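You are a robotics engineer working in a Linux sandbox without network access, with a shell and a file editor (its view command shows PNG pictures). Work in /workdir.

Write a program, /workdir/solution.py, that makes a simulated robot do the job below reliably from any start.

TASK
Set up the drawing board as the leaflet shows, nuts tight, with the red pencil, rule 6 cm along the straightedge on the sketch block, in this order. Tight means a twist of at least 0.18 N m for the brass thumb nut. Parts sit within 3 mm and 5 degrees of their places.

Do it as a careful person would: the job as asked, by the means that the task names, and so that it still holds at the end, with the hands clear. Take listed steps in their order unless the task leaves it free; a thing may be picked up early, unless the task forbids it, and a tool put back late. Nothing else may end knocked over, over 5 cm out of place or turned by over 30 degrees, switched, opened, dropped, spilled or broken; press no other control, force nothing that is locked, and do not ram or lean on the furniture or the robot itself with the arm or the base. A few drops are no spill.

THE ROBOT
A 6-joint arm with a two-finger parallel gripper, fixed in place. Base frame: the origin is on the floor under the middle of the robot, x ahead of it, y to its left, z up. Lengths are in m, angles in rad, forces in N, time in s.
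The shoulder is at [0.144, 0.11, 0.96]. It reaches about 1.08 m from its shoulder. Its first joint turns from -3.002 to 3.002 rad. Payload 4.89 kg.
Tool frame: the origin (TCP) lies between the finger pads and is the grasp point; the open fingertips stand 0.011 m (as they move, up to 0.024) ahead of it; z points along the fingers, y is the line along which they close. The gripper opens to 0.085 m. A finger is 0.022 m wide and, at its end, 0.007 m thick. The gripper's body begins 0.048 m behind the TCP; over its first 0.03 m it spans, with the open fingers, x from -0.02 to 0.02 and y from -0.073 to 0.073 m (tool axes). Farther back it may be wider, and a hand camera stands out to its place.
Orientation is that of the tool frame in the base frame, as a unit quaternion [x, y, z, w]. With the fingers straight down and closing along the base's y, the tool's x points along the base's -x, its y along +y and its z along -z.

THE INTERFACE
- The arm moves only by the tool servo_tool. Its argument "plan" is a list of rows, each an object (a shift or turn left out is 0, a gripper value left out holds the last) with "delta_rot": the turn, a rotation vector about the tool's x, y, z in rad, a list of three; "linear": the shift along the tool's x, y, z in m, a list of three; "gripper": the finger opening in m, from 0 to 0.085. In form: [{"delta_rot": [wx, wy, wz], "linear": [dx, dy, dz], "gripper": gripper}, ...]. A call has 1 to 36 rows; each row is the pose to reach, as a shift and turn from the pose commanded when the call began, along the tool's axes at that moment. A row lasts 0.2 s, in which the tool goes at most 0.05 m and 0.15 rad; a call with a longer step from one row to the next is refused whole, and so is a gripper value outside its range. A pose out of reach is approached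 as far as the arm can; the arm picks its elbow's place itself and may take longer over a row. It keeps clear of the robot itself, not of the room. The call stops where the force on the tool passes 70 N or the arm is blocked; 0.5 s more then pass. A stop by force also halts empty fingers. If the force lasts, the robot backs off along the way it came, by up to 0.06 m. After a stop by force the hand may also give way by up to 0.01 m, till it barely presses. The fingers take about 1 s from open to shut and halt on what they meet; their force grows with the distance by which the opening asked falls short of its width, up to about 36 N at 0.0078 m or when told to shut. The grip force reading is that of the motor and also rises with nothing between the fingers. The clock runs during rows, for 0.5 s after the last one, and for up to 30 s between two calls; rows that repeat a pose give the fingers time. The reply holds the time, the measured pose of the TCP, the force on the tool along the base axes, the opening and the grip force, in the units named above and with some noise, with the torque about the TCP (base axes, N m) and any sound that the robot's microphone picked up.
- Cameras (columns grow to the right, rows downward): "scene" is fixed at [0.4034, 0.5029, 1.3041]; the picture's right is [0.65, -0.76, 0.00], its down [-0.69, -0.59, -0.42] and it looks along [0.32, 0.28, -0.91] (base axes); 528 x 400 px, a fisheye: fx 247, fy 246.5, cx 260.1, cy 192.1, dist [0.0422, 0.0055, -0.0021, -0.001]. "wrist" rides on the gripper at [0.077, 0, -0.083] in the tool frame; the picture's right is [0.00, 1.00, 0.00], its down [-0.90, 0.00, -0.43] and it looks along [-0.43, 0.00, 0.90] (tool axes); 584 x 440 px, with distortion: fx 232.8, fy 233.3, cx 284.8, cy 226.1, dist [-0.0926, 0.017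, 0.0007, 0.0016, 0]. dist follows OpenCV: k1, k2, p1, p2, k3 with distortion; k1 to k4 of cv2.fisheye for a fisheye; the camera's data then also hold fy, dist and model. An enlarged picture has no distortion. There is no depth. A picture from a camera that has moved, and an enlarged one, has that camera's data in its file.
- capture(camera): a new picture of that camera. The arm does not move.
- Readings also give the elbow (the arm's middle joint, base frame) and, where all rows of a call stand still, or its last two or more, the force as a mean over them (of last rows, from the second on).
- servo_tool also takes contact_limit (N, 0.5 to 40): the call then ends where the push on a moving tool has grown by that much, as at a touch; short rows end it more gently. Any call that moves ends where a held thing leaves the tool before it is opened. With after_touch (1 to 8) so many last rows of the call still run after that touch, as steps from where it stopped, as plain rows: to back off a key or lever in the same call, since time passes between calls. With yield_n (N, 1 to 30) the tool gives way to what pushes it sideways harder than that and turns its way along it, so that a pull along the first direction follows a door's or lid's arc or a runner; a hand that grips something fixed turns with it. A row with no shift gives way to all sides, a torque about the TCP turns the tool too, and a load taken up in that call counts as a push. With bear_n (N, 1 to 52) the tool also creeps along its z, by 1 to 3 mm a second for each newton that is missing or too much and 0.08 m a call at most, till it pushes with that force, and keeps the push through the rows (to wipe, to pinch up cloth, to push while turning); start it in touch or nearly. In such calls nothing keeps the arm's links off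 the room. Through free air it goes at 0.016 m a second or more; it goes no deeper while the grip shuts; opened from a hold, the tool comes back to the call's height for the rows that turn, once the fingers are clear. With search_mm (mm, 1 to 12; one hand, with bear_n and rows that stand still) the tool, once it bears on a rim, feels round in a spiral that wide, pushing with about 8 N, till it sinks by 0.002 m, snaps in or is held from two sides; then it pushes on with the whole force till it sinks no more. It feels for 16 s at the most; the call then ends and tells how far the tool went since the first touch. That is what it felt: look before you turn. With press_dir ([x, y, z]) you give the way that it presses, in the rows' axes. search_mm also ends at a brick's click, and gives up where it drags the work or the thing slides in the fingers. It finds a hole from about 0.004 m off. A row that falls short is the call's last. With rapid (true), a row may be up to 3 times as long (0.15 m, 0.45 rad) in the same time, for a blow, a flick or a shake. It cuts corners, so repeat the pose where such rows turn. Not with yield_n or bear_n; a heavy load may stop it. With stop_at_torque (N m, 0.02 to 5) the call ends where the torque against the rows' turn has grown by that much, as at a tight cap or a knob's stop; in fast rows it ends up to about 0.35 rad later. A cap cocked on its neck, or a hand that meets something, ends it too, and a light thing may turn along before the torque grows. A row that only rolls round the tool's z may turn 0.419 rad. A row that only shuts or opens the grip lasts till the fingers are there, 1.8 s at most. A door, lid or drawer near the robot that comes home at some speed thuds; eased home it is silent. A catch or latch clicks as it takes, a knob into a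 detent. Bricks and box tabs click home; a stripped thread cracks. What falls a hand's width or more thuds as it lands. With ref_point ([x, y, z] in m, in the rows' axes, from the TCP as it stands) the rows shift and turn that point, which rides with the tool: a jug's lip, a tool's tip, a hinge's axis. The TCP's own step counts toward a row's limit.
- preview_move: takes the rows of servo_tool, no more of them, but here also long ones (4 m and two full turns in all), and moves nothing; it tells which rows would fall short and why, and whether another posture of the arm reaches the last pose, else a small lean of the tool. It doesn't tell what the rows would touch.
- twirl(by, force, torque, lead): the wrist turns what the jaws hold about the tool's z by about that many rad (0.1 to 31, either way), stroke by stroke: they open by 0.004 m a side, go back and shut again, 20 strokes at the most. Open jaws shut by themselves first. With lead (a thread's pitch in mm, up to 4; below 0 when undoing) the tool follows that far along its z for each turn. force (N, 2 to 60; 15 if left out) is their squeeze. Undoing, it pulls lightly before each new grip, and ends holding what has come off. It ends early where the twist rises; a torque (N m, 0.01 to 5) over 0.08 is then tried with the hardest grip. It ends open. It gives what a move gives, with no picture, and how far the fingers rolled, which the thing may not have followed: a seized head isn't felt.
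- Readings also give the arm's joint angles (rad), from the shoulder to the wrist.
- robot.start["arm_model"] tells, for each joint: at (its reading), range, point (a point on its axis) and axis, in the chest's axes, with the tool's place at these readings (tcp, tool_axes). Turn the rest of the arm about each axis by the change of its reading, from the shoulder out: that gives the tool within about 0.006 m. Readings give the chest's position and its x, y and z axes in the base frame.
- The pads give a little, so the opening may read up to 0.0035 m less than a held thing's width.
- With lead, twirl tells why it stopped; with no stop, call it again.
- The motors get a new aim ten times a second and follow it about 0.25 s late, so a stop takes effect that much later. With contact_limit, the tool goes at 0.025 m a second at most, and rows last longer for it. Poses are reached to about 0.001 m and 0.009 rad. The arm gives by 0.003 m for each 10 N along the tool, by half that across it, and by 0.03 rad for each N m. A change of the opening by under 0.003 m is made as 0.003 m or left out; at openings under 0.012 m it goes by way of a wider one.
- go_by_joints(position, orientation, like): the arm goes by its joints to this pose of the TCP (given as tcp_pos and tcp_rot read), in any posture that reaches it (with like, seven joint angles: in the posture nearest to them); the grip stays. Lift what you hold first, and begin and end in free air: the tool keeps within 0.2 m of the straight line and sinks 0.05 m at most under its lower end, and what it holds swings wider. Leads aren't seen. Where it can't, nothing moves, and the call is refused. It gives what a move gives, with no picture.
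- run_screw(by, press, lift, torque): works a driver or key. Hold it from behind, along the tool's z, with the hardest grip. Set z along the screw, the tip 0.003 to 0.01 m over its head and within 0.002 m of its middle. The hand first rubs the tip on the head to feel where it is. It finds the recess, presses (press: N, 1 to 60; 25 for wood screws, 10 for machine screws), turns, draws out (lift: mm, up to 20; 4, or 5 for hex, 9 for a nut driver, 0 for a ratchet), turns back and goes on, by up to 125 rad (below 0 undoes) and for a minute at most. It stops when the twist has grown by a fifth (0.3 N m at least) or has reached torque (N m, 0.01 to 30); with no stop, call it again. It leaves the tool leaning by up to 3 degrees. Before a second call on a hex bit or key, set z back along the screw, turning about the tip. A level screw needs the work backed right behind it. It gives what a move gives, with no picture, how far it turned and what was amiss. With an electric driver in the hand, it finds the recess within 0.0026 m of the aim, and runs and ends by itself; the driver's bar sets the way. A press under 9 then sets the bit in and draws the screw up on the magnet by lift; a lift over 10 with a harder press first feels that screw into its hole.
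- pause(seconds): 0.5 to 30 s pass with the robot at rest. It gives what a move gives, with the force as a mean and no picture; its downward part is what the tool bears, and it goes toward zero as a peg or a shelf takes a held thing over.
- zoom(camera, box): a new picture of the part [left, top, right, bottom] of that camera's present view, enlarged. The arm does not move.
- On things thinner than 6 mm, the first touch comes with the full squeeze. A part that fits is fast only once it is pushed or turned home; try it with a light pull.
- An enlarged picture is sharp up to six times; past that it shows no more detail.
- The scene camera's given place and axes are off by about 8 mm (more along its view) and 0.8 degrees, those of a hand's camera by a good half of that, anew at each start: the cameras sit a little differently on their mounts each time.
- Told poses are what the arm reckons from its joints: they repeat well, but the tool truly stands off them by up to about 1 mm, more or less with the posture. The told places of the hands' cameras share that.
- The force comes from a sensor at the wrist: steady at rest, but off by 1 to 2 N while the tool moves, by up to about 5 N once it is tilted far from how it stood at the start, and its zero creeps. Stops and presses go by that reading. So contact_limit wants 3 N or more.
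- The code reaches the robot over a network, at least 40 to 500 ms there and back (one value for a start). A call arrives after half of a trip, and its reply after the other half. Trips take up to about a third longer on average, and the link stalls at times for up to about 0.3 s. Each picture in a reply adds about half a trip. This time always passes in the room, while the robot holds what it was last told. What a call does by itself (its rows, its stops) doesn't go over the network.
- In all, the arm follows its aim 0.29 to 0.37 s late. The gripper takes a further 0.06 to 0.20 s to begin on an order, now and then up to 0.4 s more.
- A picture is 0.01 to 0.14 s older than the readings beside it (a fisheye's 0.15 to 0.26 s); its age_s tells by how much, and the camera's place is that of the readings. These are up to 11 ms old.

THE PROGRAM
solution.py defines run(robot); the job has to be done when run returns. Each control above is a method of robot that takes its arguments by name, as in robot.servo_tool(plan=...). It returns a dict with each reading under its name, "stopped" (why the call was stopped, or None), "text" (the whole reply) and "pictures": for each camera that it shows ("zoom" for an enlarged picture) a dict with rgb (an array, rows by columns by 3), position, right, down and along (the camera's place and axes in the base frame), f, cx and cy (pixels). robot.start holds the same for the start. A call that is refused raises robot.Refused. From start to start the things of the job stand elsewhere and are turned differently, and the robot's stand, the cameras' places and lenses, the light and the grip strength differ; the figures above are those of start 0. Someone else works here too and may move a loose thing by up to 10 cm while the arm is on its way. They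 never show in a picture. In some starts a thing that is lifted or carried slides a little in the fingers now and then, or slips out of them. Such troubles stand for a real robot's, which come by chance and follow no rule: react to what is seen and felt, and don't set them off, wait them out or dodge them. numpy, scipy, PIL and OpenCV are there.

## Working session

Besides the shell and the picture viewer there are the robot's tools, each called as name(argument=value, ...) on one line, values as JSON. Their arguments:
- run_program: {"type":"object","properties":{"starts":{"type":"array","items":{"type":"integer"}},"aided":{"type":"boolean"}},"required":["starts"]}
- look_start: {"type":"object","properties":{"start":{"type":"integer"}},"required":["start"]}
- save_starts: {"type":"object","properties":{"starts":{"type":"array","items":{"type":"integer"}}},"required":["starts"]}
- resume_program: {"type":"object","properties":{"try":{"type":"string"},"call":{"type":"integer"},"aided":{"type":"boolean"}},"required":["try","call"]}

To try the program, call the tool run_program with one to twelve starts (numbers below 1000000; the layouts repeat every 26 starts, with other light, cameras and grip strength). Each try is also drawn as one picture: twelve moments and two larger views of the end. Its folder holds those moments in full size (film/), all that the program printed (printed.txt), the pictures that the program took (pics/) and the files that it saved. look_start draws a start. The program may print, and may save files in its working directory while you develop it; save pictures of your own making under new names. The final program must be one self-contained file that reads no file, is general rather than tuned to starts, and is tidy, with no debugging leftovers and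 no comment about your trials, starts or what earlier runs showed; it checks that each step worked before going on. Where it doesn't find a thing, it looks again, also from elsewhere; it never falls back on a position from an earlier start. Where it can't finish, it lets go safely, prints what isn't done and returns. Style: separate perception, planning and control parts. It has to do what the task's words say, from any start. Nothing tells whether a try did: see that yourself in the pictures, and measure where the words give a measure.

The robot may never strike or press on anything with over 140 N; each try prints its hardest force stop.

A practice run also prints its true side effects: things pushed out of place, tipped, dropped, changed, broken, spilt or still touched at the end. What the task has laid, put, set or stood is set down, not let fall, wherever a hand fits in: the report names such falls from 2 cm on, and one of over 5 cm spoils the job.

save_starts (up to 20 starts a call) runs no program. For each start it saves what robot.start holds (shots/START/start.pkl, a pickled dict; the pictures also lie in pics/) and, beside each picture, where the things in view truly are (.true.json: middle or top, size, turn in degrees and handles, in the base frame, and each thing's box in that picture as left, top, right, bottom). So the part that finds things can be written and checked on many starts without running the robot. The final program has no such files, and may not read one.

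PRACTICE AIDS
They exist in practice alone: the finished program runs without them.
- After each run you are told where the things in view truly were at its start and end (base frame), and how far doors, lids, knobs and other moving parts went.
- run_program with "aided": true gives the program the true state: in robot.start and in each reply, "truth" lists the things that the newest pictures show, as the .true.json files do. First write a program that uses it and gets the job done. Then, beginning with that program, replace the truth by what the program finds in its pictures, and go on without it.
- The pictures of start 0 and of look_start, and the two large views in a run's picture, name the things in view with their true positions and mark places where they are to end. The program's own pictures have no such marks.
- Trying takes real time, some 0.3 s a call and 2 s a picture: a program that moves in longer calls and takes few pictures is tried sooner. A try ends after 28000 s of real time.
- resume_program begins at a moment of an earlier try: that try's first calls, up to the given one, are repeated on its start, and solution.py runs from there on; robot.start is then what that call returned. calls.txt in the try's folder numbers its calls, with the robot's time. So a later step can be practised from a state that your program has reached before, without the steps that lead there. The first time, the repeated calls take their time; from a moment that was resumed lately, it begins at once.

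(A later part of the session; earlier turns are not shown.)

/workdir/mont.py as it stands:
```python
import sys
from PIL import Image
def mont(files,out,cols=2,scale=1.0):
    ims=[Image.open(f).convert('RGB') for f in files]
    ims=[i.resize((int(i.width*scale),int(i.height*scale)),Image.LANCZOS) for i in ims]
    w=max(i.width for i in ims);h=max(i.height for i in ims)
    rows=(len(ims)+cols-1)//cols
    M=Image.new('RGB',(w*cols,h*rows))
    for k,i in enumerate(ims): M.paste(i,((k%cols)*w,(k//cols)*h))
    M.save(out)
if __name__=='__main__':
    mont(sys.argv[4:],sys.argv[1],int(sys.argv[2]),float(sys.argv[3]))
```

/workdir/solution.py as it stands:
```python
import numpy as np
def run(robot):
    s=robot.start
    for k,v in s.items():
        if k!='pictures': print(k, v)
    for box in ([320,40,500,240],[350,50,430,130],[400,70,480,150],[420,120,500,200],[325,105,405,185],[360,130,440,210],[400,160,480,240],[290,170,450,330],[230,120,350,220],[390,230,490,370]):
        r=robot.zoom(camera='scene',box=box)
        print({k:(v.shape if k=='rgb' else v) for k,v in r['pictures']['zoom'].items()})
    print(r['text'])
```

View /workdir/tmp/a.png

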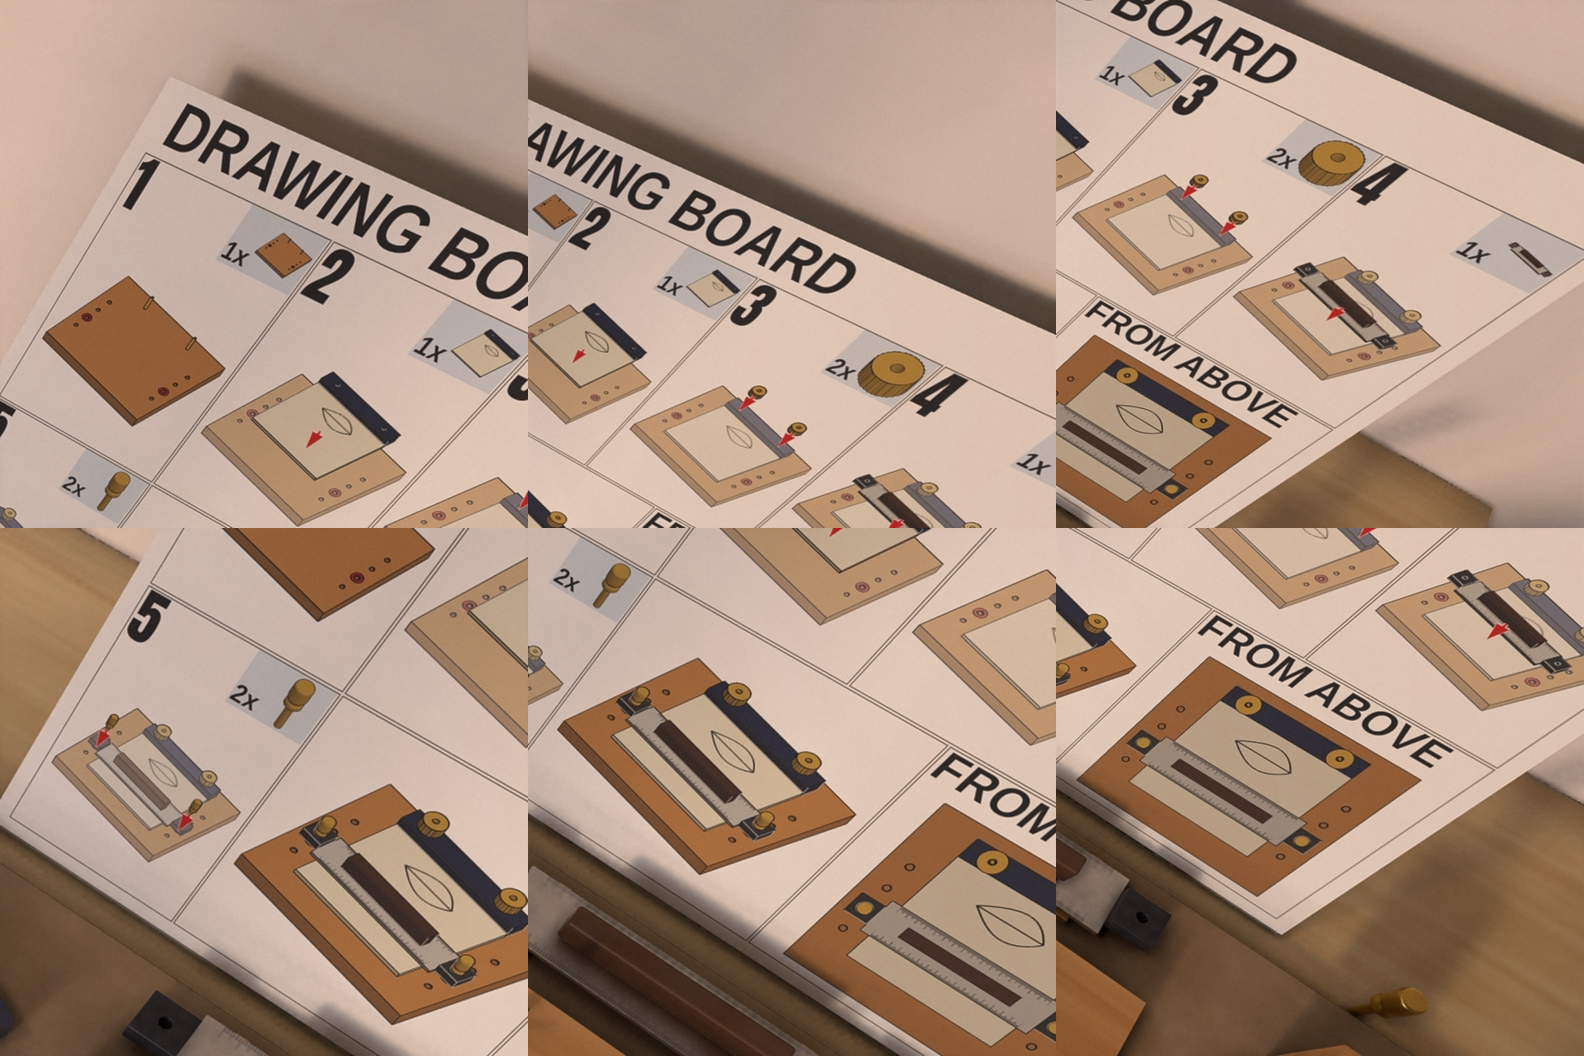

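View /workdir/tmp/b.png

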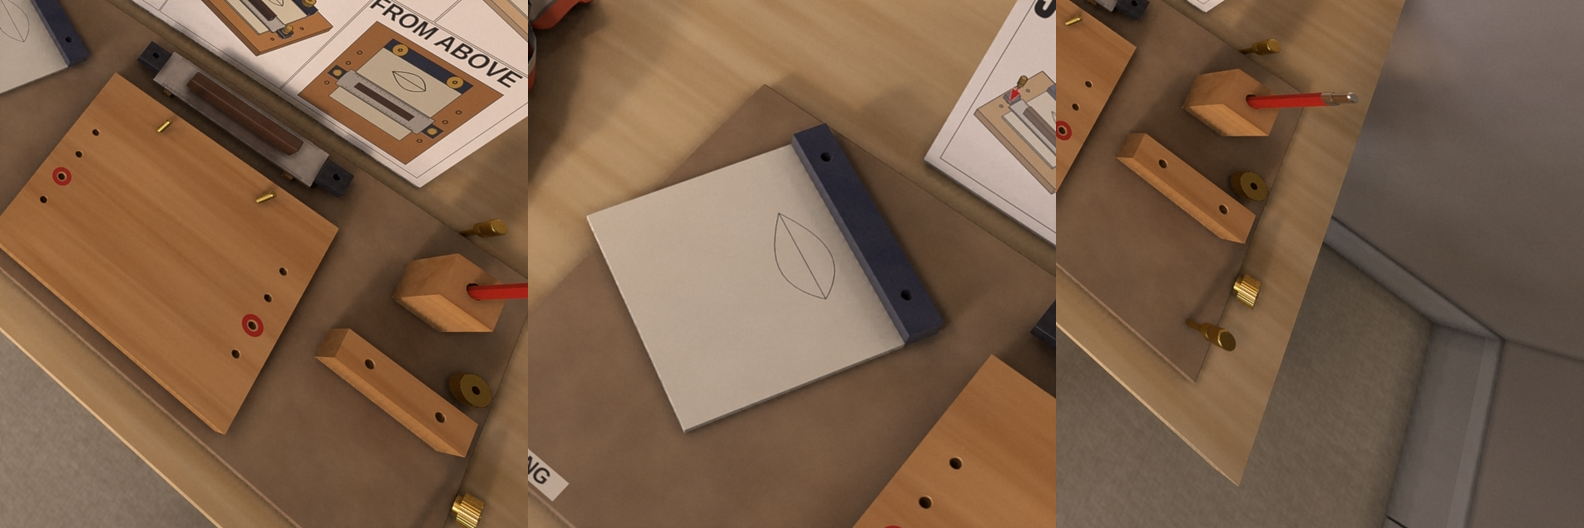

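```bash
cd /workdir; ls shots/1 shots/1/pics; python3 - <<'E'
import json,pickle
for s in range(13):
    d=pickle.load(open(f'shots/{s}/start.pkl','rb'))
    p=d['pictures']
    print('==',s,d['tcp_pos'],d['tcp_rot'],d['joint angles'],d['arm_model']['point'][:2],d['chest position'])
    for c in p: print('  ',c,p[c]['rgb'].shape,{k:(list(map(float,v)) if hasattr(v,'__len__') and not isinstance(v,str) else v) for k,v in p[c].items() if k!='rgb'})
    T={}
    for c in ('scene','wrist'):
        for t in json.load(open(f'shots/{s}/pics/000_{c}.true.json'))['things']:
            T[(t['name'],tuple(t['centre']))]=t
    for t in T.values(): print('    ',t['name'],t['centre'],t['size'],t['yaw'],t['tilt'],t['foot_top_z'])
E
python3 mont.py tmp/a.png 3 1 shots/{1,2,3,4,5,6}/pics/000_scene.png; python3 mont.py tmp/b.png 3 1 shots/{7,8,9,10,11,12}/pics/000_scene.png
```

```text
shots/1:
pics
start.pkl

shots/1/pics:
000_scene.json
000_scene.png
000_scene.true.json
000_wrist.json
000_wrist.png
000_wrist.true.json
== 0 [0.5385, -0.197, 1.0374] [-0.001, 1.0, 0.0, 0.0] [-0.653, 0.052, 0.0, 1.789, 1.841, 1.571, -0.654] [[0.06, 0.0, 0.0], [0.1438, 0.1097, 0.0]] [-0.0001, 0.0001, 0.9601]
   scene (400, 528, 3) {'position': [0.4034, 0.5029, 1.3041], 'right': [0.6539, -0.7566, 0.0], 'down': [-0.6857, -0.5927, -0.4224], 'along': [0.3196, 0.2762, -0.9064], 'f': 247.0, 'cx': 260.1, 'cy': 192.1, 'fy': 246.5, 'dist': [0.0422, 0.0055, -0.0021, -0.001], 'model': 'fisheye', 'age_s': 0.227}
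   wrist (440, 584, 3) {'position': [0.4616, -0.1967, 1.1208], 'right': [-0.0013, 1.0, 0.0013], 'down': [0.9027, 0.0005, 0.4303], 'along': [0.4303, 0.0017, -0.9027], 'f': 232.8, 'cx': 284.8, 'cy': 226.1, 'fy': 233.3, 'dist': [-0.0926, 0.017, 0.0007, 0.0016, 0.0], 'model': 'radial', 'age_s': 0.042}
     sketch block [0.687, 0.658, 0.747] [0.16, 0.17, 0.016] -117.0 0 [0.739, 0.755]
     steel straightedge [0.772, 0.39, 0.757] [0.232, 0.044, 0.02] -90.0 0 [0.747, 0.767]
     brass peg [0.814, 0.16, 0.752] [0.015, 0.015, 0.045] 96.0 0 [0.73, 0.775]
     brass peg [0.529, 0.113, 0.761] [0.015, 0.015, 0.045] 155.0 0 [0.739, 0.784]
     brass thumb nut [0.589, 0.083, 0.742] [0.026, 0.026, 0.015] -173.0 50 [0.726, 0.758]
     brass thumb nut [0.675, 0.116, 0.746] [0.026, 0.026, 0.015] -171.0 0 [0.739, 0.754]
     red pencil [0.728, 0.17, 0.815] [0.011, 0.011, 0.145] -90.0 2 [0.743, 0.888]
== 1 [0.3874, 0.2355, 1.088] [0.0, 1.0, 0.0, 0.002] [0.286, -0.262, 0.0, 1.937, 1.677, 1.573, 0.284] [[0.06, 0.0, 0.0], [0.0211, 0.1324, 0.0]] [0.0, 0.0, 0.96]
   scene (400, 528, 3) {'position': [0.4085, -0.4964, 1.3088], 'right': [0.3917, -0.9201, 0.0], 'down': [-0.424, -0.1805, -0.8875], 'along': [0.8165, 0.3476, -0.4609], 'f': 247.0, 'cx': 260.1, 'cy': 192.1, 'fy': 246.5, 'dist': [0.0422, 0.0055, -0.0021, -0.001], 'model': 'fisheye', 'age_s': 0.189}
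   wrist (440, 584, 3) {'position': [0.3102, 0.2357, 1.1712], 'right': [-0.0007, 1.0, 0.0002], 'down': [0.9019, 0.0006, 0.432], 'along': [0.432, 0.0005, -0.9019], 'f': 232.8, 'cx': 284.8, 'cy': 226.1, 'fy': 233.3, 'dist': [-0.0926, 0.017, 0.0007, 0.0016, 0.0], 'model': 'radial', 'age_s': 0.035}
     sketch block [0.686, 0.519, 0.747] [0.16, 0.17, 0.016] -171.0 0 [0.739, 0.755]
     steel straightedge [0.872, 0.24, 0.757] [0.232, 0.044, 0.02] -90.0 0 [0.747, 0.767]
     brass peg [0.706, -0.068, 0.752] [0.015, 0.015, 0.045] 179.0 0 [0.73, 0.775]
     brass peg [0.895, -0.037, 0.761] [0.015, 0.015, 0.045] 73.0 0 [0.739, 0.784]
     brass thumb nut [0.797, -0.035, 0.746] [0.026, 0.026, 0.015] 30.0 0 [0.739, 0.754]
     brass thumb nut [0.767, 0.08, 0.746] [0.026, 0.026, 0.015] 111.0 0 [0.739, 0.754]
     red pencil [0.828, 0.02, 0.815] [0.011, 0.011, 0.145] -90.0 2 [0.743, 0.888]
== 2 [0.577, 0.0533, 1.0885] [0.0, 1.0, 0.0, 0.001] [-0.159, 0.033, 0.0, 1.677, 1.71, 1.571, -0.157] [[0.06, 0.0, 0.0], [0.0817, 0.1363, 0.0]] [0.0, 0.0001, 0.9599]
   scene (400, 528, 3) {'position': [0.0572, -0.6462, 1.467], 'right': [0.4577, -0.8891, 0.0], 'down': [-0.5592, -0.2879, -0.7774], 'along': [0.6912, 0.3558, -0.629], 'f': 247.0, 'cx': 260.1, 'cy': 192.1, 'fy': 246.5, 'dist': [0.0422, 0.0055, -0.0021, -0.001], 'model': 'fisheye', 'age_s': 0.213}
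   wrist (440, 584, 3) {'position': [0.5001, 0.0535, 1.1717], 'right': [0.0005, 1.0, -0.0002], 'down': [0.9023, -0.0004, 0.4311], 'along': [0.4311, -0.0004, -0.9023], 'f': 232.8, 'cx': 284.8, 'cy': 226.1, 'fy': 233.3, 'dist': [-0.0926, 0.017, 0.0007, 0.0016, 0.0], 'model': 'radial', 'age_s': 0.03}
     sketch block [0.585, 0.623, 0.747] [0.16, 0.17, 0.016] 12.0 0 [0.739, 0.755]
     steel straightedge [0.722, 0.34, 0.757] [0.232, 0.044, 0.02] -90.0 0 [0.747, 0.767]
     brass peg [0.626, 0.146, 0.761] [0.015, 0.015, 0.045] 66.0 0 [0.739, 0.784]
     brass peg [0.464, 0.127, 0.761] [0.015, 0.015, 0.045] 39.0 0 [0.739, 0.784]
     brass thumb nut [0.725, 0.088, 0.746] [0.026, 0.026, 0.015] 68.0 0 [0.739, 0.754]
     brass thumb nut [0.539, 0.172, 0.746] [0.026, 0.026, 0.015] 119.0 0 [0.739, 0.754]
     red pencil [0.678, 0.12, 0.815] [0.011, 0.011, 0.145] -90.0 2 [0.743, 0.888]
     beech drawing board [0.565, 0.34, 0.762] [0.25, 0.22, 0.047] -90.0 0 [0.739, 0.786]
== 3 [0.2607, 0.4021, 1.0385] [0.0, 1.0, 0.0, 0.0] [0.806, -0.117, 0.0, 1.95, 1.833, 1.571, 0.806] [[0.06, 0.0, 0.0], [-0.0395, 0.0956, 0.0]] [-0.0001, 0.0, 0.96]
   scene (400, 528, 3) {'position': [0.4073, 0.6453, 1.4677], 'right': [-0.5511, -0.8345, 0.0], 'down': [-0.4672, 0.3085, -0.8286], 'along': [0.6914, -0.4566, -0.5599], 'f': 247.0, 'cx': 260.1, 'cy': 192.1, 'fy': 246.5, 'dist': [0.0422, 0.0055, -0.0021, -0.001], 'model': 'fisheye', 'age_s': 0.167}
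   wrist (440, 584, 3) {'position': [0.1836, 0.402, 1.1221], 'right': [0.0014, 1.0, 0.0007], 'down': [0.9023, -0.0016, 0.4309], 'along': [0.4309, 0.0, -0.9023], 'f': 232.8, 'cx': 284.8, 'cy': 226.1, 'fy': 233.3, 'dist': [-0.0926, 0.017, 0.0007, 0.0016, 0.0], 'model': 'radial', 'age_s': 0.106}
     sketch block [0.668, 0.62, 0.747] [0.16, 0.17, 0.016] -59.0 0 [0.739, 0.755]
     steel straightedge [0.872, 0.34, 0.757] [0.232, 0.044, 0.02] -90.0 0 [0.747, 0.767]
     red pencil [0.828, 0.12, 0.815] [0.011, 0.011, 0.145] -90.0 2 [0.743, 0.888]
== 4 [0.5484, 0.1574, 1.0715] [0.0, 1.0, 0.0, 0.0] [0.047, 0.024, 0.0, 1.73, 1.752, 1.571, 0.047] [[0.06, 0.0, 0.0], [0.0535, 0.1378, 0.0]] [0.0, 0.0001, 0.9601]
   scene (400, 528, 3) {'position': [0.3966, -0.4916, 1.3083], 'right': [0.9277, 0.3733, 0.0], 'down': [0.1898, -0.4716, -0.8611], 'along': [-0.3214, 0.7989, -0.5084], 'f': 247.0, 'cx': 260.1, 'cy': 192.1, 'fy': 246.5, 'dist': [0.0422, 0.0055, -0.0021, -0.001], 'model': 'fisheye', 'age_s': 0.231}
   wrist (440, 584, 3) {'position': [0.4718, 0.1574, 1.1552], 'right': [0.0016, 1.0, -0.0007], 'down': [0.9038, -0.0011, 0.4278], 'along': [0.4278, -0.0013, -0.9038], 'f': 232.8, 'cx': 284.8, 'cy': 226.1, 'fy': 233.3, 'dist': [-0.0926, 0.017, 0.0007, 0.0016, 0.0], 'model': 'radial', 'age_s': 0.046}
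     sketch block [0.705, 0.594, 0.747] [0.16, 0.17, 0.016] -99.0 0 [0.739, 0.755]
     steel straightedge [0.872, 0.29, 0.757] [0.232, 0.044, 0.02] -90.0 0 [0.747, 0.767]
     brass peg [0.871, 0.105, 0.761] [0.015, 0.015, 0.045] 21.0 0 [0.739, 0.784]
     brass peg [0.788, 0.015, 0.761] [0.015, 0.015, 0.045] -147.0 0 [0.739, 0.784]
     brass thumb nut [0.621, -0.005, 0.746] [0.026, 0.026, 0.015] -164.0 0 [0.739, 0.754]
     brass thumb nut [0.885, 0.019, 0.746] [0.026, 0.026, 0.015] 179.0 0 [0.739, 0.754]
     red pencil [0.828, 0.07, 0.815] [0.011, 0.011, 0.145] -90.0 2 [0.743, 0.888]
     beech drawing board [0.715, 0.29, 0.762] [0.25, 0.22, 0.047] -90.0 0 [0.739, 0.786]
     ruling kit board [0.75, 0.32, 0.762] [0.66, 0.32, 0.064] -90.0 0 [0.73, 0.794]
== 5 [0.5477, 0.2452, 1.0652] [0.0, 1.0, 0.0, 0.0] [0.218, 0.105, 0.0, 1.66, 1.765, 1.571, 0.218] [[0.06, 0.0, 0.0], [0.0301, 0.1347, 0.0]] [0.0001, 0.0001, 0.9601]
   scene (400, 528, 3) {'position': [0.4102, 0.6477, 1.3137], 'right': [-0.2187, -0.9758, 0.0], 'down': [-0.0019, 0.0004, -1.0], 'along': [0.9758, -0.2187, -0.002], 'f': 247.0, 'cx': 260.1, 'cy': 192.1, 'fy': 246.5, 'dist': [0.0422, 0.0055, -0.0021, -0.001], 'model': 'fisheye', 'age_s': 0.193}
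   wrist (440, 584, 3) {'position': [0.4708, 0.2455, 1.1487], 'right': [0.0015, 1.0, 0.0001], 'down': [0.9024, -0.0014, 0.4308], 'along': [0.4308, -0.0006, -0.9024], 'f': 232.8, 'cx': 284.8, 'cy': 226.1, 'fy': 233.3, 'dist': [-0.0926, 0.017, 0.0007, 0.0016, 0.0], 'model': 'radial', 'age_s': 0.037}
     sketch block [0.704, 0.471, 0.747] [0.16, 0.17, 0.016] 87.0 0 [0.739, 0.755]
     steel straightedge [0.872, 0.24, 0.757] [0.232, 0.044, 0.02] -90.0 0 [0.747, 0.767]
     brass peg [0.876, 0.073, 0.761] [0.015, 0.015, 0.045] 41.0 0 [0.739, 0.784]
     brass peg [0.711, 0.087, 0.761] [0.015, 0.015, 0.045] 95.0 0 [0.739, 0.784]
     brass thumb nut [0.666, -0.032, 0.746] [0.026, 0.026, 0.015] 97.0 0 [0.739, 0.754]
     brass thumb nut [0.825, -0.038, 0.746] [0.026, 0.026, 0.015] -139.0 0 [0.739, 0.754]
     red pencil [0.828, 0.02, 0.815] [0.011, 0.011, 0.145] -90.0 2 [0.743, 0.888]
     beech drawing board [0.715, 0.24, 0.762] [0.25, 0.22, 0.047] -90.0 0 [0.739, 0.786]
     ruling kit board [0.75, 0.27, 0.762] [0.66, 0.32, 0.064] -90.0 0 [0.73, 0.794]
== 6 [0.3834, 0.2036, 1.0478] [0.001, 1.0, 0.0, 0.0] [0.204, -0.302, 0.0, 2.068, 1.765, 1.571, 0.206] [[0.06, 0.0, 0.0], [0.0321, 0.1351, 0.0]] [0.0002, 0.0, 0.9599]
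   scene (400, 528, 3) {'position': [0.4007, 0.6399, 1.311], 'right': [-0.9978, -0.0669, 0.0], 'down': [-0.0165, 0.2457, -0.9692], 'along': [0.0648, -0.967, -0.2463], 'f': 247.0, 'cx': 260.1, 'cy': 192.1, 'fy': 246.5, 'dist': [0.0422, 0.0055, -0.0021, -0.001], 'model': 'fisheye', 'age_s': 0.211}
   wrist (440, 584, 3) {'position': [0.3067, 0.2038, 1.1313], 'right': [0.0019, 1.0, -0.0014], 'down': [0.9027, -0.0011, 0.4303], 'along': [0.4303, -0.0021, -0.9027], 'f': 232.8, 'cx': 284.8, 'cy': 226.1, 'fy': 233.3, 'dist': [-0.0926, 0.017, 0.0007, 0.0016, 0.0], 'model': 'radial', 'age_s': 0.119}
     sketch block [0.809, 0.461, 0.747] [0.16, 0.17, 0.016] -101.0 0 [0.739, 0.755]
     steel straightedge [0.872, 0.19, 0.757] [0.232, 0.044, 0.02] -90.0 0 [0.747, 0.767]
     brass peg [0.63, -0.001, 0.761] [0.015, 0.015, 0.045] -142.0 0 [0.739, 0.784]
     brass peg [0.638, -0.108, 0.761] [0.015, 0.015, 0.045] 36.0 0 [0.739, 0.784]
     brass thumb nut [0.786, -0.071, 0.746] [0.026, 0.026, 0.015] -23.0 0 [0.739, 0.754]
     brass thumb nut [0.847, 0.038, 0.746] [0.026, 0.026, 0.015] -100.0 0 [0.739, 0.754]
     red pencil [0.828, -0.03, 0.815] [0.011, 0.011, 0.145] -90.0 2 [0.743, 0.888]
     beech drawing board [0.715, 0.19, 0.762] [0.25, 0.22, 0.047] -90.0 0 [0.739, 0.786]
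== 7 [0.4672, 0.2656, 1.0402] [0.0, 1.0, 0.0, 0.0] [0.298, -0.026, 0.0, 1.861, 1.836, 1.571, 0.298] [[0.06, 0.0, 0.0], [0.0193, 0.1319, 0.0]] [-0.0, -0.0002, 0.9599]
   scene (400, 528, 3) {'position': [0.4088, -0.6473, 1.4686], 'right': [0.2952, -0.9554, 0.0], 'down': [-0.4559, -0.1409, -0.8788], 'along': [0.8396, 0.2595, -0.4772], 'f': 247.0, 'cx': 260.1, 'cy': 192.1, 'fy': 246.5, 'dist': [0.0422, 0.0055, -0.0021, -0.001], 'model': 'fisheye', 'age_s': 0.261}
   wrist (440, 584, 3) {'position': [0.3918, 0.2655, 1.1203], 'right': [-0.0008, 1.0, 0.0001], 'down': [0.9027, 0.0007, 0.4303], 'along': [0.4303, 0.0004, -0.9027], 'f': 232.8, 'cx': 284.8, 'cy': 226.1, 'fy': 233.3, 'dist': [-0.0926, 0.017, 0.0007, 0.0016, 0.0], 'model': 'radial', 'age_s': 0.028}
     sketch block [0.639, 0.593, 0.747] [0.16, 0.17, 0.016] -101.0 0 [0.739, 0.755]
     steel straightedge [0.772, 0.29, 0.757] [0.232, 0.044, 0.02] -90.0 0 [0.747, 0.767]
     brass peg [0.492, 0.05, 0.761] [0.015, 0.015, 0.045] 5.0 0 [0.739, 0.784]
     brass peg [0.741, 0.036, 0.761] [0.015, 0.015, 0.045] 72.0 0 [0.739, 0.784]
     brass thumb nut [0.742, -0.021, 0.739] [0.026, 0.026, 0.015] 142.0 17 [0.727, 0.752]
     brass thumb nut [0.65, -0.019, 0.741] [0.026, 0.026, 0.015] -106.0 42 [0.725, 0.757]
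     red pencil [0.728, 0.07, 0.815] [0.011, 0.011, 0.145] -90.0 2 [0.743, 0.888]
     beech drawing board [0.615, 0.29, 0.762] [0.25, 0.22, 0.047] -90.0 0 [0.739, 0.786]
     ruling kit board [0.65, 0.32, 0.762] [0.66, 0.32, 0.064] -90.0 0 [0.73, 0.794]
== 8 [0.591, -0.0787, 0.9879] [0.0, 1.0, 0.0, 0.0] [-0.4, 0.136, 0.0, 1.829, 1.967, 1.571, -0.4] [[0.06, 0.0, 0.0], [0.1137, 0.1271, 0.0]] [-0.0001, -0.0, 0.96]
   scene (400, 528, 3) {'position': [0.4082, 0.6439, 1.3115], 'right': [-0.5951, -0.8036, 0.0], 'down': [-0.1621, 0.12, -0.9794], 'along': [0.7871, -0.5829, -0.2017], 'f': 247.0, 'cx': 260.1, 'cy': 192.1, 'fy': 246.5, 'dist': [0.0422, 0.0055, -0.0021, -0.001], 'model': 'fisheye', 'age_s': 0.224}
   wrist (440, 584, 3) {'position': [0.5123, -0.0785, 1.0707], 'right': [0.0009, 1.0, 0.0016], 'down': [0.9018, -0.0015, 0.4321], 'along': [0.4321, 0.001, -0.9018], 'f': 232.8, 'cx': 284.8, 'cy': 226.1, 'fy': 233.3, 'dist': [-0.0926, 0.017, 0.0007, 0.0016, 0.0], 'model': 'radial', 'age_s': 0.033}
     sketch block [0.61, 0.487, 0.747] [0.16, 0.17, 0.016] -109.0 0 [0.739, 0.755]
     steel straightedge [0.722, 0.24, 0.757] [0.232, 0.044, 0.02] -90.0 0 [0.747, 0.767]
     brass peg [0.553, 0.07, 0.761] [0.015, 0.015, 0.045] -38.0 0 [0.739, 0.784]
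     brass peg [0.646, 0.04, 0.761] [0.015, 0.015, 0.045] -82.0 0 [0.739, 0.784]
     brass thumb nut [0.49, 0.073, 0.746] [0.026, 0.026, 0.015] -112.0 0 [0.739, 0.754]
     brass thumb nut [0.6, -0.057, 0.746] [0.026, 0.026, 0.015] 85.0 0 [0.739, 0.754]
     red pencil [0.678, 0.02, 0.815] [0.011, 0.011, 0.145] -90.0 2 [0.743, 0.888]
     beech drawing board [0.565, 0.24, 0.762] [0.25, 0.22, 0.047] -90.0 0 [0.739, 0.786]
     ruling kit board [0.6, 0.27, 0.762] [0.66, 0.32, 0.064] -90.0 0 [0.73, 0.794]
== 9 [0.4039, 0.2552, 1.0764] [0.0, 1.0, 0.001, 0.001] [0.319, -0.192, 0.0, 1.915, 1.724, 1.571, 0.321] [[0.06, 0.0, 0.0], [0.0166, 0.131, 0.0]] [0.0, 0.0001, 0.96]
   scene (400, 528, 3) {'position': [0.2218, 0.6401, 1.4709], 'right': [-0.9834, -0.1814, 0.0], 'down': [-0.0474, 0.2569, -0.9653], 'along': [0.1751, -0.9493, -0.2613], 'f': 247.0, 'cx': 260.1, 'cy': 192.1, 'fy': 246.5, 'dist': [0.0422, 0.0055, -0.0021, -0.001], 'model': 'fisheye', 'age_s': 0.235}
   wrist (440, 584, 3) {'position': [0.3265, 0.2552, 1.1593], 'right': [-0.0004, 1.0, 0.0017], 'down': [0.9014, -0.0005, 0.433], 'along': [0.433, 0.0017, -0.9014], 'f': 232.8, 'cx': 284.8, 'cy': 226.1, 'fy': 233.3, 'dist': [-0.0926, 0.017, 0.0007, 0.0016, 0.0], 'model': 'radial', 'age_s': 0.119}
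     sketch block [0.809, 0.619, 0.747] [0.16, 0.17, 0.016] -90.0 0 [0.739, 0.755]
     steel straightedge [0.872, 0.34, 0.757] [0.232, 0.044, 0.02] -90.0 0 [0.747, 0.767]
     brass peg [0.892, 0.05, 0.761] [0.015, 0.015, 0.045] -93.0 0 [0.739, 0.784]
     brass peg [0.605, 0.124, 0.761] [0.015, 0.015, 0.045] -33.0 0 [0.739, 0.784]
     brass thumb nut [0.687, 0.044, 0.746] [0.026, 0.026, 0.015] 170.0 0 [0.739, 0.754]
     brass thumb nut [0.795, 0.058, 0.746] [0.026, 0.026, 0.015] 113.0 0 [0.739, 0.754]
     red pencil [0.828, 0.12, 0.815] [0.011, 0.011, 0.145] -90.0 2 [0.743, 0.888]
== 10 [0.4591, -0.203, 1.0027] [-0.001, 1.0, -0.002, 0.001] [-0.773, -0.094, 0.0, 2.026, 1.936, 1.573, -0.775] [[0.06, 0.0, 0.0], [0.1564, 0.0988, 0.0]] [-0.0001, 0.0, 0.96]
   scene (400, 528, 3) {'position': [0.4073, 0.6425, 1.3131], 'right': [-0.7186, -0.6954, 0.0], 'down': [-0.0358, 0.0369, -0.9987], 'along': [0.6945, -0.7176, -0.0514], 'f': 247.0, 'cx': 260.1, 'cy': 192.1, 'fy': 246.5, 'dist': [0.0422, 0.0055, -0.0021, -0.001], 'model': 'fisheye', 'age_s': 0.236}
   wrist (440, 584, 3) {'position': [0.384, -0.2027, 1.0824], 'right': [-0.0034, 1.0, -0.0039], 'down': [0.9017, 0.0048, 0.4323], 'along': [0.4324, -0.002, -0.9017], 'f': 232.8, 'cx': 284.8, 'cy': 226.1, 'fy': 233.3, 'dist': [-0.0926, 0.017, 0.0007, 0.0016, 0.0], 'model': 'radial', 'age_s': 0.027}
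     sketch block [0.715, 0.531, 0.747] [0.16, 0.17, 0.016] 178.0 0 [0.739, 0.755]
     steel straightedge [0.872, 0.24, 0.757] [0.232, 0.044, 0.02] -90.0 0 [0.747, 0.767]
     brass peg [0.778, -0.012, 0.761] [0.015, 0.015, 0.045] -72.0 0 [0.739, 0.784]
     brass peg [0.619, -0.071, 0.752] [0.015, 0.015, 0.045] 34.0 0 [0.73, 0.775]
     brass thumb nut [0.816, -0.074, 0.737] [0.026, 0.026, 0.015] -74.0 0 [0.73, 0.745]
     brass thumb nut [0.887, 0.089, 0.746] [0.026, 0.026, 0.015] -85.0 0 [0.739, 0.754]
     red pencil [0.828, 0.02, 0.815] [0.011, 0.011, 0.145] -90.0 2 [0.743, 0.888]
== 11 [0.4704, -0.0349, 1.0362] [-0.001, 1.0, -0.001, 0.0] [-0.417, -0.215, 0.0, 2.035, 1.822, 1.573, -0.417] [[0.06, 0.0, 0.0], [0.1158, 0.1262, 0.0]] [0.0001, -0.0001, 0.9599]
   scene (400, 528, 3) {'position': [0.0579, -0.4975, 1.3071], 'right': [0.3001, -0.9539, 0.0], 'down': [-0.5933, -0.1866, -0.783], 'along': [0.7469, 0.235, -0.622], 'f': 247.0, 'cx': 260.1, 'cy': 192.1, 'fy': 246.5, 'dist': [0.0422, 0.0055, -0.0021, -0.001], 'model': 'fisheye', 'age_s': 0.232}
   wrist (440, 584, 3) {'position': [0.3933, -0.0352, 1.1197], 'right': [-0.0017, 1.0, -0.0001], 'down': [0.9024, 0.0015, 0.4308], 'along': [0.4308, 0.0006, -0.9024], 'f': 232.8, 'cx': 284.8, 'cy': 226.1, 'fy': 233.3, 'dist': [-0.0926, 0.017, 0.0007, 0.0016, 0.0], 'model': 'radial', 'age_s': 0.037}
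     sketch block [0.63, 0.495, 0.747] [0.16, 0.17, 0.016] -90.0 0 [0.739, 0.755]
     steel straightedge [0.772, 0.24, 0.757] [0.232, 0.044, 0.02] -90.0 0 [0.747, 0.767]
     brass peg [0.8, -0.044, 0.761] [0.015, 0.015, 0.045] -61.0 0 [0.739, 0.784]
     brass peg [0.79, -0.004, 0.761] [0.015, 0.015, 0.045] -69.0 0 [0.739, 0.784]
     brass thumb nut [0.583, -0.009, 0.746] [0.026, 0.026, 0.015] 13.0 0 [0.739, 0.754]
     brass thumb nut [0.496, 0.025, 0.746] [0.026, 0.026, 0.015] 171.0 0 [0.739, 0.754]
     red pencil [0.728, 0.02, 0.815] [0.011, 0.011, 0.145] -90.0 2 [0.743, 0.888]
     beech drawing board [0.615, 0.24, 0.762] [0.25, 0.22, 0.047] -90.0 0 [0.739, 0.786]
== 12 [0.185, 0.4146, 0.9816] [-0.001, 1.0, 0.001, 0.0] [0.963, -0.11, 0.0, 2.098, 1.99, 1.571, 0.962] [[0.06, 0.0, 0.0], [-0.0533, 0.0788, 0.0]] [-0.0001, 0.0002, 0.96]
   scene (400, 528, 3) {'position': [0.4052, -0.6414, 1.3106], 'right': [0.8581, -0.5134, 0.0], 'down': [-0.1488, -0.2487, -0.9571], 'along': [0.4914, 0.8213, -0.2899], 'f': 247.0, 'cx': 260.1, 'cy': 192.1, 'fy': 246.5, 'dist': [0.0422, 0.0055, -0.0021, -0.001], 'model': 'fisheye', 'age_s': 0.222}
   wrist (440, 584, 3) {'position': [0.1082, 0.4144, 1.0649], 'right': [0.0003, 1.0, 0.0021], 'down': [0.9023, -0.0011, 0.4311], 'along': [0.4311, 0.0017, -0.9023], 'f': 232.8, 'cx': 284.8, 'cy': 226.1, 'fy': 233.3, 'dist': [-0.0926, 0.017, 0.0007, 0.0016, 0.0], 'model': 'radial', 'age_s': 0.054}
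     sketch block [0.568, 0.681, 0.747] [0.16, 0.17, 0.016] -177.0 0 [0.739, 0.755]
     steel straightedge [0.772, 0.39, 0.757] [0.232, 0.044, 0.02] -90.0 0 [0.747, 0.767]
     brass peg [0.599, 0.203, 0.761] [0.015, 0.015, 0.045] 138.0 0 [0.739, 0.784]
     brass thumb nut [0.481, 0.188, 0.741] [0.026, 0.026, 0.015] 112.0 41 [0.724, 0.758]
     brass thumb nut [0.69, 0.206, 0.746] [0.026, 0.026, 0.015] 119.0 0 [0.739, 0.754]
     red pencil [0.728, 0.17, 0.815] [0.011, 0.011, 0.145] -90.0 2 [0.743, 0.888]
```

View /workdir/tmp/a.png

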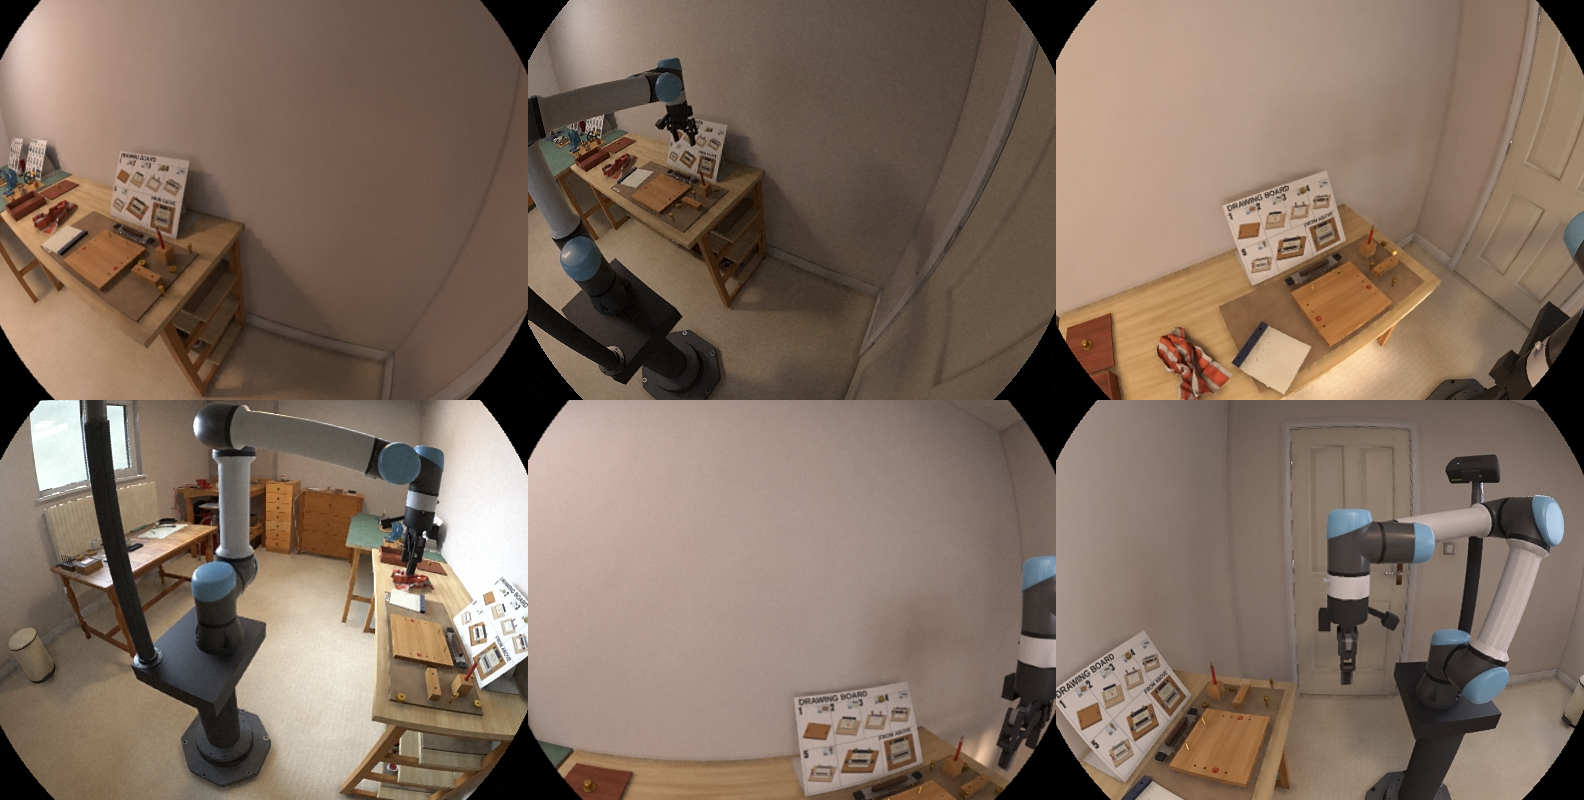

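View /workdir/tmp/b.png

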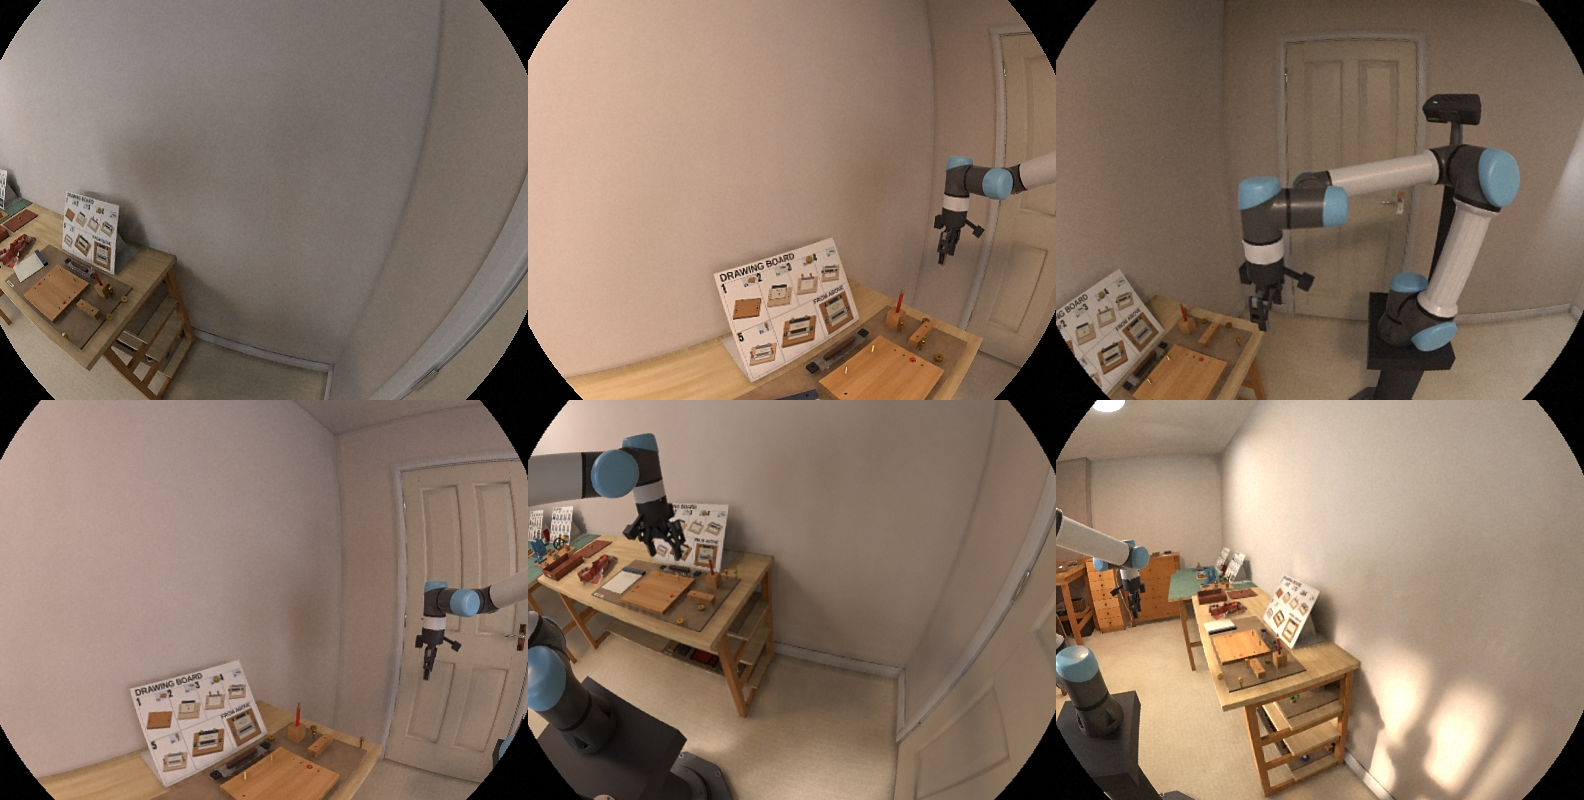

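```bash
cd /workdir; cat > devlib.py <<'E'
import numpy as np, cv2, pickle, time
from scipy.spatial.transform import Rotation as Rot
np.set_printoptions(precision=4, suppress=True, linewidth=150)
DOWN=np.array([[-1.,0,0],[0,1,0],[0,0,-1]])
def rz(a): return Rot.from_rotvec([0,0,a]).as_matrix()
def ry(a): return Rot.from_rotvec([0,a,0]).as_matrix()
def rx(a): return Rot.from_rotvec([a,0,0]).as_matrix()
def down(yaw=0,pitch=0): return rz(yaw)@ry(pitch)@DOWN
class Arm:
    def __init__(s,robot):
        s.r=robot; s.take(robot.start); s.log=[]
    def take(s,o):
        if 'tcp_pos' in o:
            s.o=o; s.p=np.array(o['tcp_pos']); s.R=Rot.from_quat(o['tcp_rot']).as_matrix()
        return o
    def rows(s,p,R,step=0.04,turn=0.14,grip=None,hold=1):
        d=s.R.T@(np.array(p)-s.p); w=Rot.from_matrix(s.R.T@R).as_rotvec()
        n=max(1,int(np.ceil(max(np.linalg.norm(d)/step,np.linalg.norm(w)/turn))))
        rows=[dict(linear=list(d*k/n),delta_rot=list(w*k/n)) for k in range(1,n+1)]
        rows+= [dict(rows[-1]) for _ in range(hold)]
        if grip is not None:
            for r in rows: r['gripper']=grip
        return rows
    def move(s,p,R=None,step=0.04,turn=0.14,grip=None,hold=1,**k):
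        R=s.R if R is None else R
        while True:
            rows=s.rows(p,R,step,turn,grip,hold)
            o=s.take(s.r.servo_tool(plan=rows[:36],**k))
            if len(rows)<=36 or o['stopped']: return o
    def grip(s,w,n=1):
        return s.take(s.r.servo_tool(plan=[dict(gripper=w)]*n))
    def shot(s,box=None,tag=''):
        o=s.r.capture(camera='wrist') if box is None else s.r.zoom(camera='wrist',box=[int(b) for b in box])
        s.take(o)
        pic=o['pictures']['wrist' if box is None else 'zoom']
        s.log.append(dict(pic=pic,p=s.p,R=s.R,tag=tag,truth=o.get('truth'),box=box,w=s.o['grip_width']))
        return pic
    def save(s,name='log.pkl'):
        pickle.dump(s.log,open(name,'wb'))
def truth(o,name): return [t for t in o['truth'] if t['name']==name]
E
cat > exp.py <<'E'
def run(robot):
    a=Arm(robot)
    se=np.array(truth(robot.start,'steel straightedge')[0]['centre'])
    B=se-[0.157,0,0]
    t0=time.time()
    o=a.move([B[0],B[1],1.0],down(0))
    print(o['text'],o.keys(),o['pictures'].keys(),time.time()-t0)
    o=robot.capture(camera='wrist'); print(o['text'],o.keys(),time.time()-t0)
    o=robot.zoom(camera='wrist',box=[200,100,400,250]); print(o['text'],o.keys(),time.time()-t0)
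    # camera straight down
    Rc=down(0,0.444)
    for dx,dy,z in [(0,0,1.05),(0,0,0.93),(0.03,-0.22,0.95),(0.03,0.26,0.95),(0.1,0,0.92)]:
        cam=np.array([B[0]+dx,B[1]+dy,z+0.05])
        p=cam-Rc@[0.077,0,-0.083]
        o=a.move(p,Rc); print(p,o['text'])
        a.shot()
        a.shot([142,70,442,296])
    a.save()
E
cat devlib.py exp.py > solution.py
```

```text
(no output)
```

run_program(starts=[0], aided=true)

```text
start 0: the program ran to its end; ended at 15 s after 18 calls; force stops 0; side effects: none; picture: runs/003_start0/film.png
truly, at the start (base frame, m): sketch block middle [0.687, 0.658, 0.747], turned -117.0 degrees; steel straightedge middle [0.772, 0.39, 0.757], turned -90.0 degrees; brass peg middle [0.814, 0.16, 0.752], turned 96.0 degrees; brass peg middle [0.529, 0.113, 0.761], turned 155.0 degrees; brass thumb nut middle [0.589, 0.083, 0.742], turned -173.0 degrees; brass thumb nut middle [0.675, 0.116, 0.746], turned -171.0 degrees; red pencil middle [0.728, 0.17, 0.815], turned -90.0 degrees
truly, at the end (base frame, m): sketch block middle [0.687, 0.658, 0.747], turned -117.0 degrees; steel straightedge middle [0.772, 0.39, 0.757], turned -90.0 degrees; brass peg middle [0.814, 0.16, 0.752], turned 96.0 degrees; brass peg middle [0.529, 0.113, 0.761], turned 155.0 degrees; brass thumb nut middle [0.589, 0.083, 0.742], turned -173.0 degrees; brass thumb nut middle [0.675, 0.116, 0.746], turned -171.0 degrees; red pencil middle [0.728, 0.17, 0.815], turned -90.0 degrees; ruling kit board middle [0.65, 0.42, 0.762], turned -90.0 degrees; beech drawing board middle [0.615, 0.39, 0.762], turned -90.0 degrees; drawing board leaflet middle [0.928, 0.42, 0.863], turned -90.0 degrees
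7662124634
[0.6489 0.39   0.992 ] time: 5.7
tcp_pos: [0.6494, 0.3896, 0.9922]
tcp_rot: [0.002, 0.976, 0.003, -0.218]
wrist_force: [-1.9, -0.7, -0.5]
ft_torque: [0.1, -0.22, -0.08]
grip_width: 0.0852
grasp_force: 0.0
joint angles: [0.34, 0.78, 0.0, 0.819, 1.183, 1.422, 0.314]
elbow: [0.3391, 0.1069, 1.2618]
joints allow a turn about the tool's z of: [2.618, -3.316]
chest position: [-0.0001, 0.0001, 0.9601]
chest axes: [[1.0, -0.0001, 0.0001], [0.0001, 1.0, 0.0], [-0.0001, 0.0, 1.0]]
[0.6489 0.39   0.872 ] time: 7.5
tcp_pos: [0.6479, 0.3895, 0.8716]
tcp_rot: [-0.002, 0.975, -0.001, -0.222]
wrist_force: [-1.7, -0.9, -0.4]
ft_torque: [0.11, -0.19, -0.1]
grip_width: 0.0852
grasp_force: 0.0
joint angles: [0.344, 0.841, 0.0, 1.021, 1.438, 1.428, 0.309]
elbow: [0.3559, 0.1131, 1.2431]
joints allow a turn about the tool's z of: [2.618, -3.316]
chest position: [-0.0001, 0.0001, 0.9601]
chest axes: [[1.0, 0.0, 0.0], [0.0, 1.0, 0.0], [0.0, 0.0, 1.0]]
[0.6789 0.17   0.892 ] time: 9.7
tcp_pos: [0.6789, 0.1702, 0.8926]
tcp_rot: [-0.002, 0.975, 0.0, -0.221]
wrist_force: [-2.5, -0.5, -0.6]
ft_torque: [0.05, -0.26, -0.09]
grip_width: 0.0852
grasp_force: 0.2
joint angles: [0.051, 0.693, 0.0, 1.223, 1.471, 1.55, 0.042]
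elbow: [0.3308, 0.021, 1.2868]
joints allow a turn about the tool's z of: [2.967, -2.967]
chest position: [-0.0001, 0.0001, 0.9601]
chest axes: [[1.0, -0.0001, 0.0], [0.0001, 1.0, 0.0], [0.0, 0.0, 1.0]]
[0.6789 0.65   0.892 ] time: 12.6
tcp_pos: [0.6797, 0.533, 0.8906]
tcp_rot: [0.002, 0.976, 0.001, -0.218]
wrist_force: [-1.9, -0.6, -0.9]
ft_torque: [0.07, -0.18, -0.09]
grip_width: 0.0852
grasp_force: 0.1
joint angles: [0.485, 1.33, 0.0, 0.019, 0.955, 1.368, 0.449]
elbow: [0.4221, 0.1991, 1.0619]
out of reach, approached as far as the arm can: row 10 (row 10: joint 3 at its end (1 is at the shoulder); short by 0.037 m and 0.0 rad)
joints allow a turn about the tool's z of: [2.618, -3.491]
chest position: [-0.0001, 0.0001, 0.9601]
chest axes: [[1.0, 0.0001, 0.0], [-0.0001, 1.0, 0.0], [0.0, 0.0, 1.0]]
[0.7489 0.39   0.862 ] time: 14.7
tcp_pos: [0.7485, 0.3893, 0.8619]
tcp_rot: [0.002, 0.976, 0.002, -0.219]
wrist_force: [-2.2, -0.4, -1.0]
ft_torque: [0.02, -0.2, -0.08]
grip_width: 0.0852
grasp_force: 0.0
joint angles: [0.304, 1.155, 0.0, 0.442, 1.173, 1.438, 0.279]
elbow: [0.429, 0.1229, 1.132]
joints allow a turn about the tool's z of: [2.793, -3.316]
chest position: [-0.0001, 0.0001, 0.9601]
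chest axes: [[1.0, -0.0001, 0.0], [0.0001, 1.0, 0.0], [0.0, 0.0, 1.0]]
```

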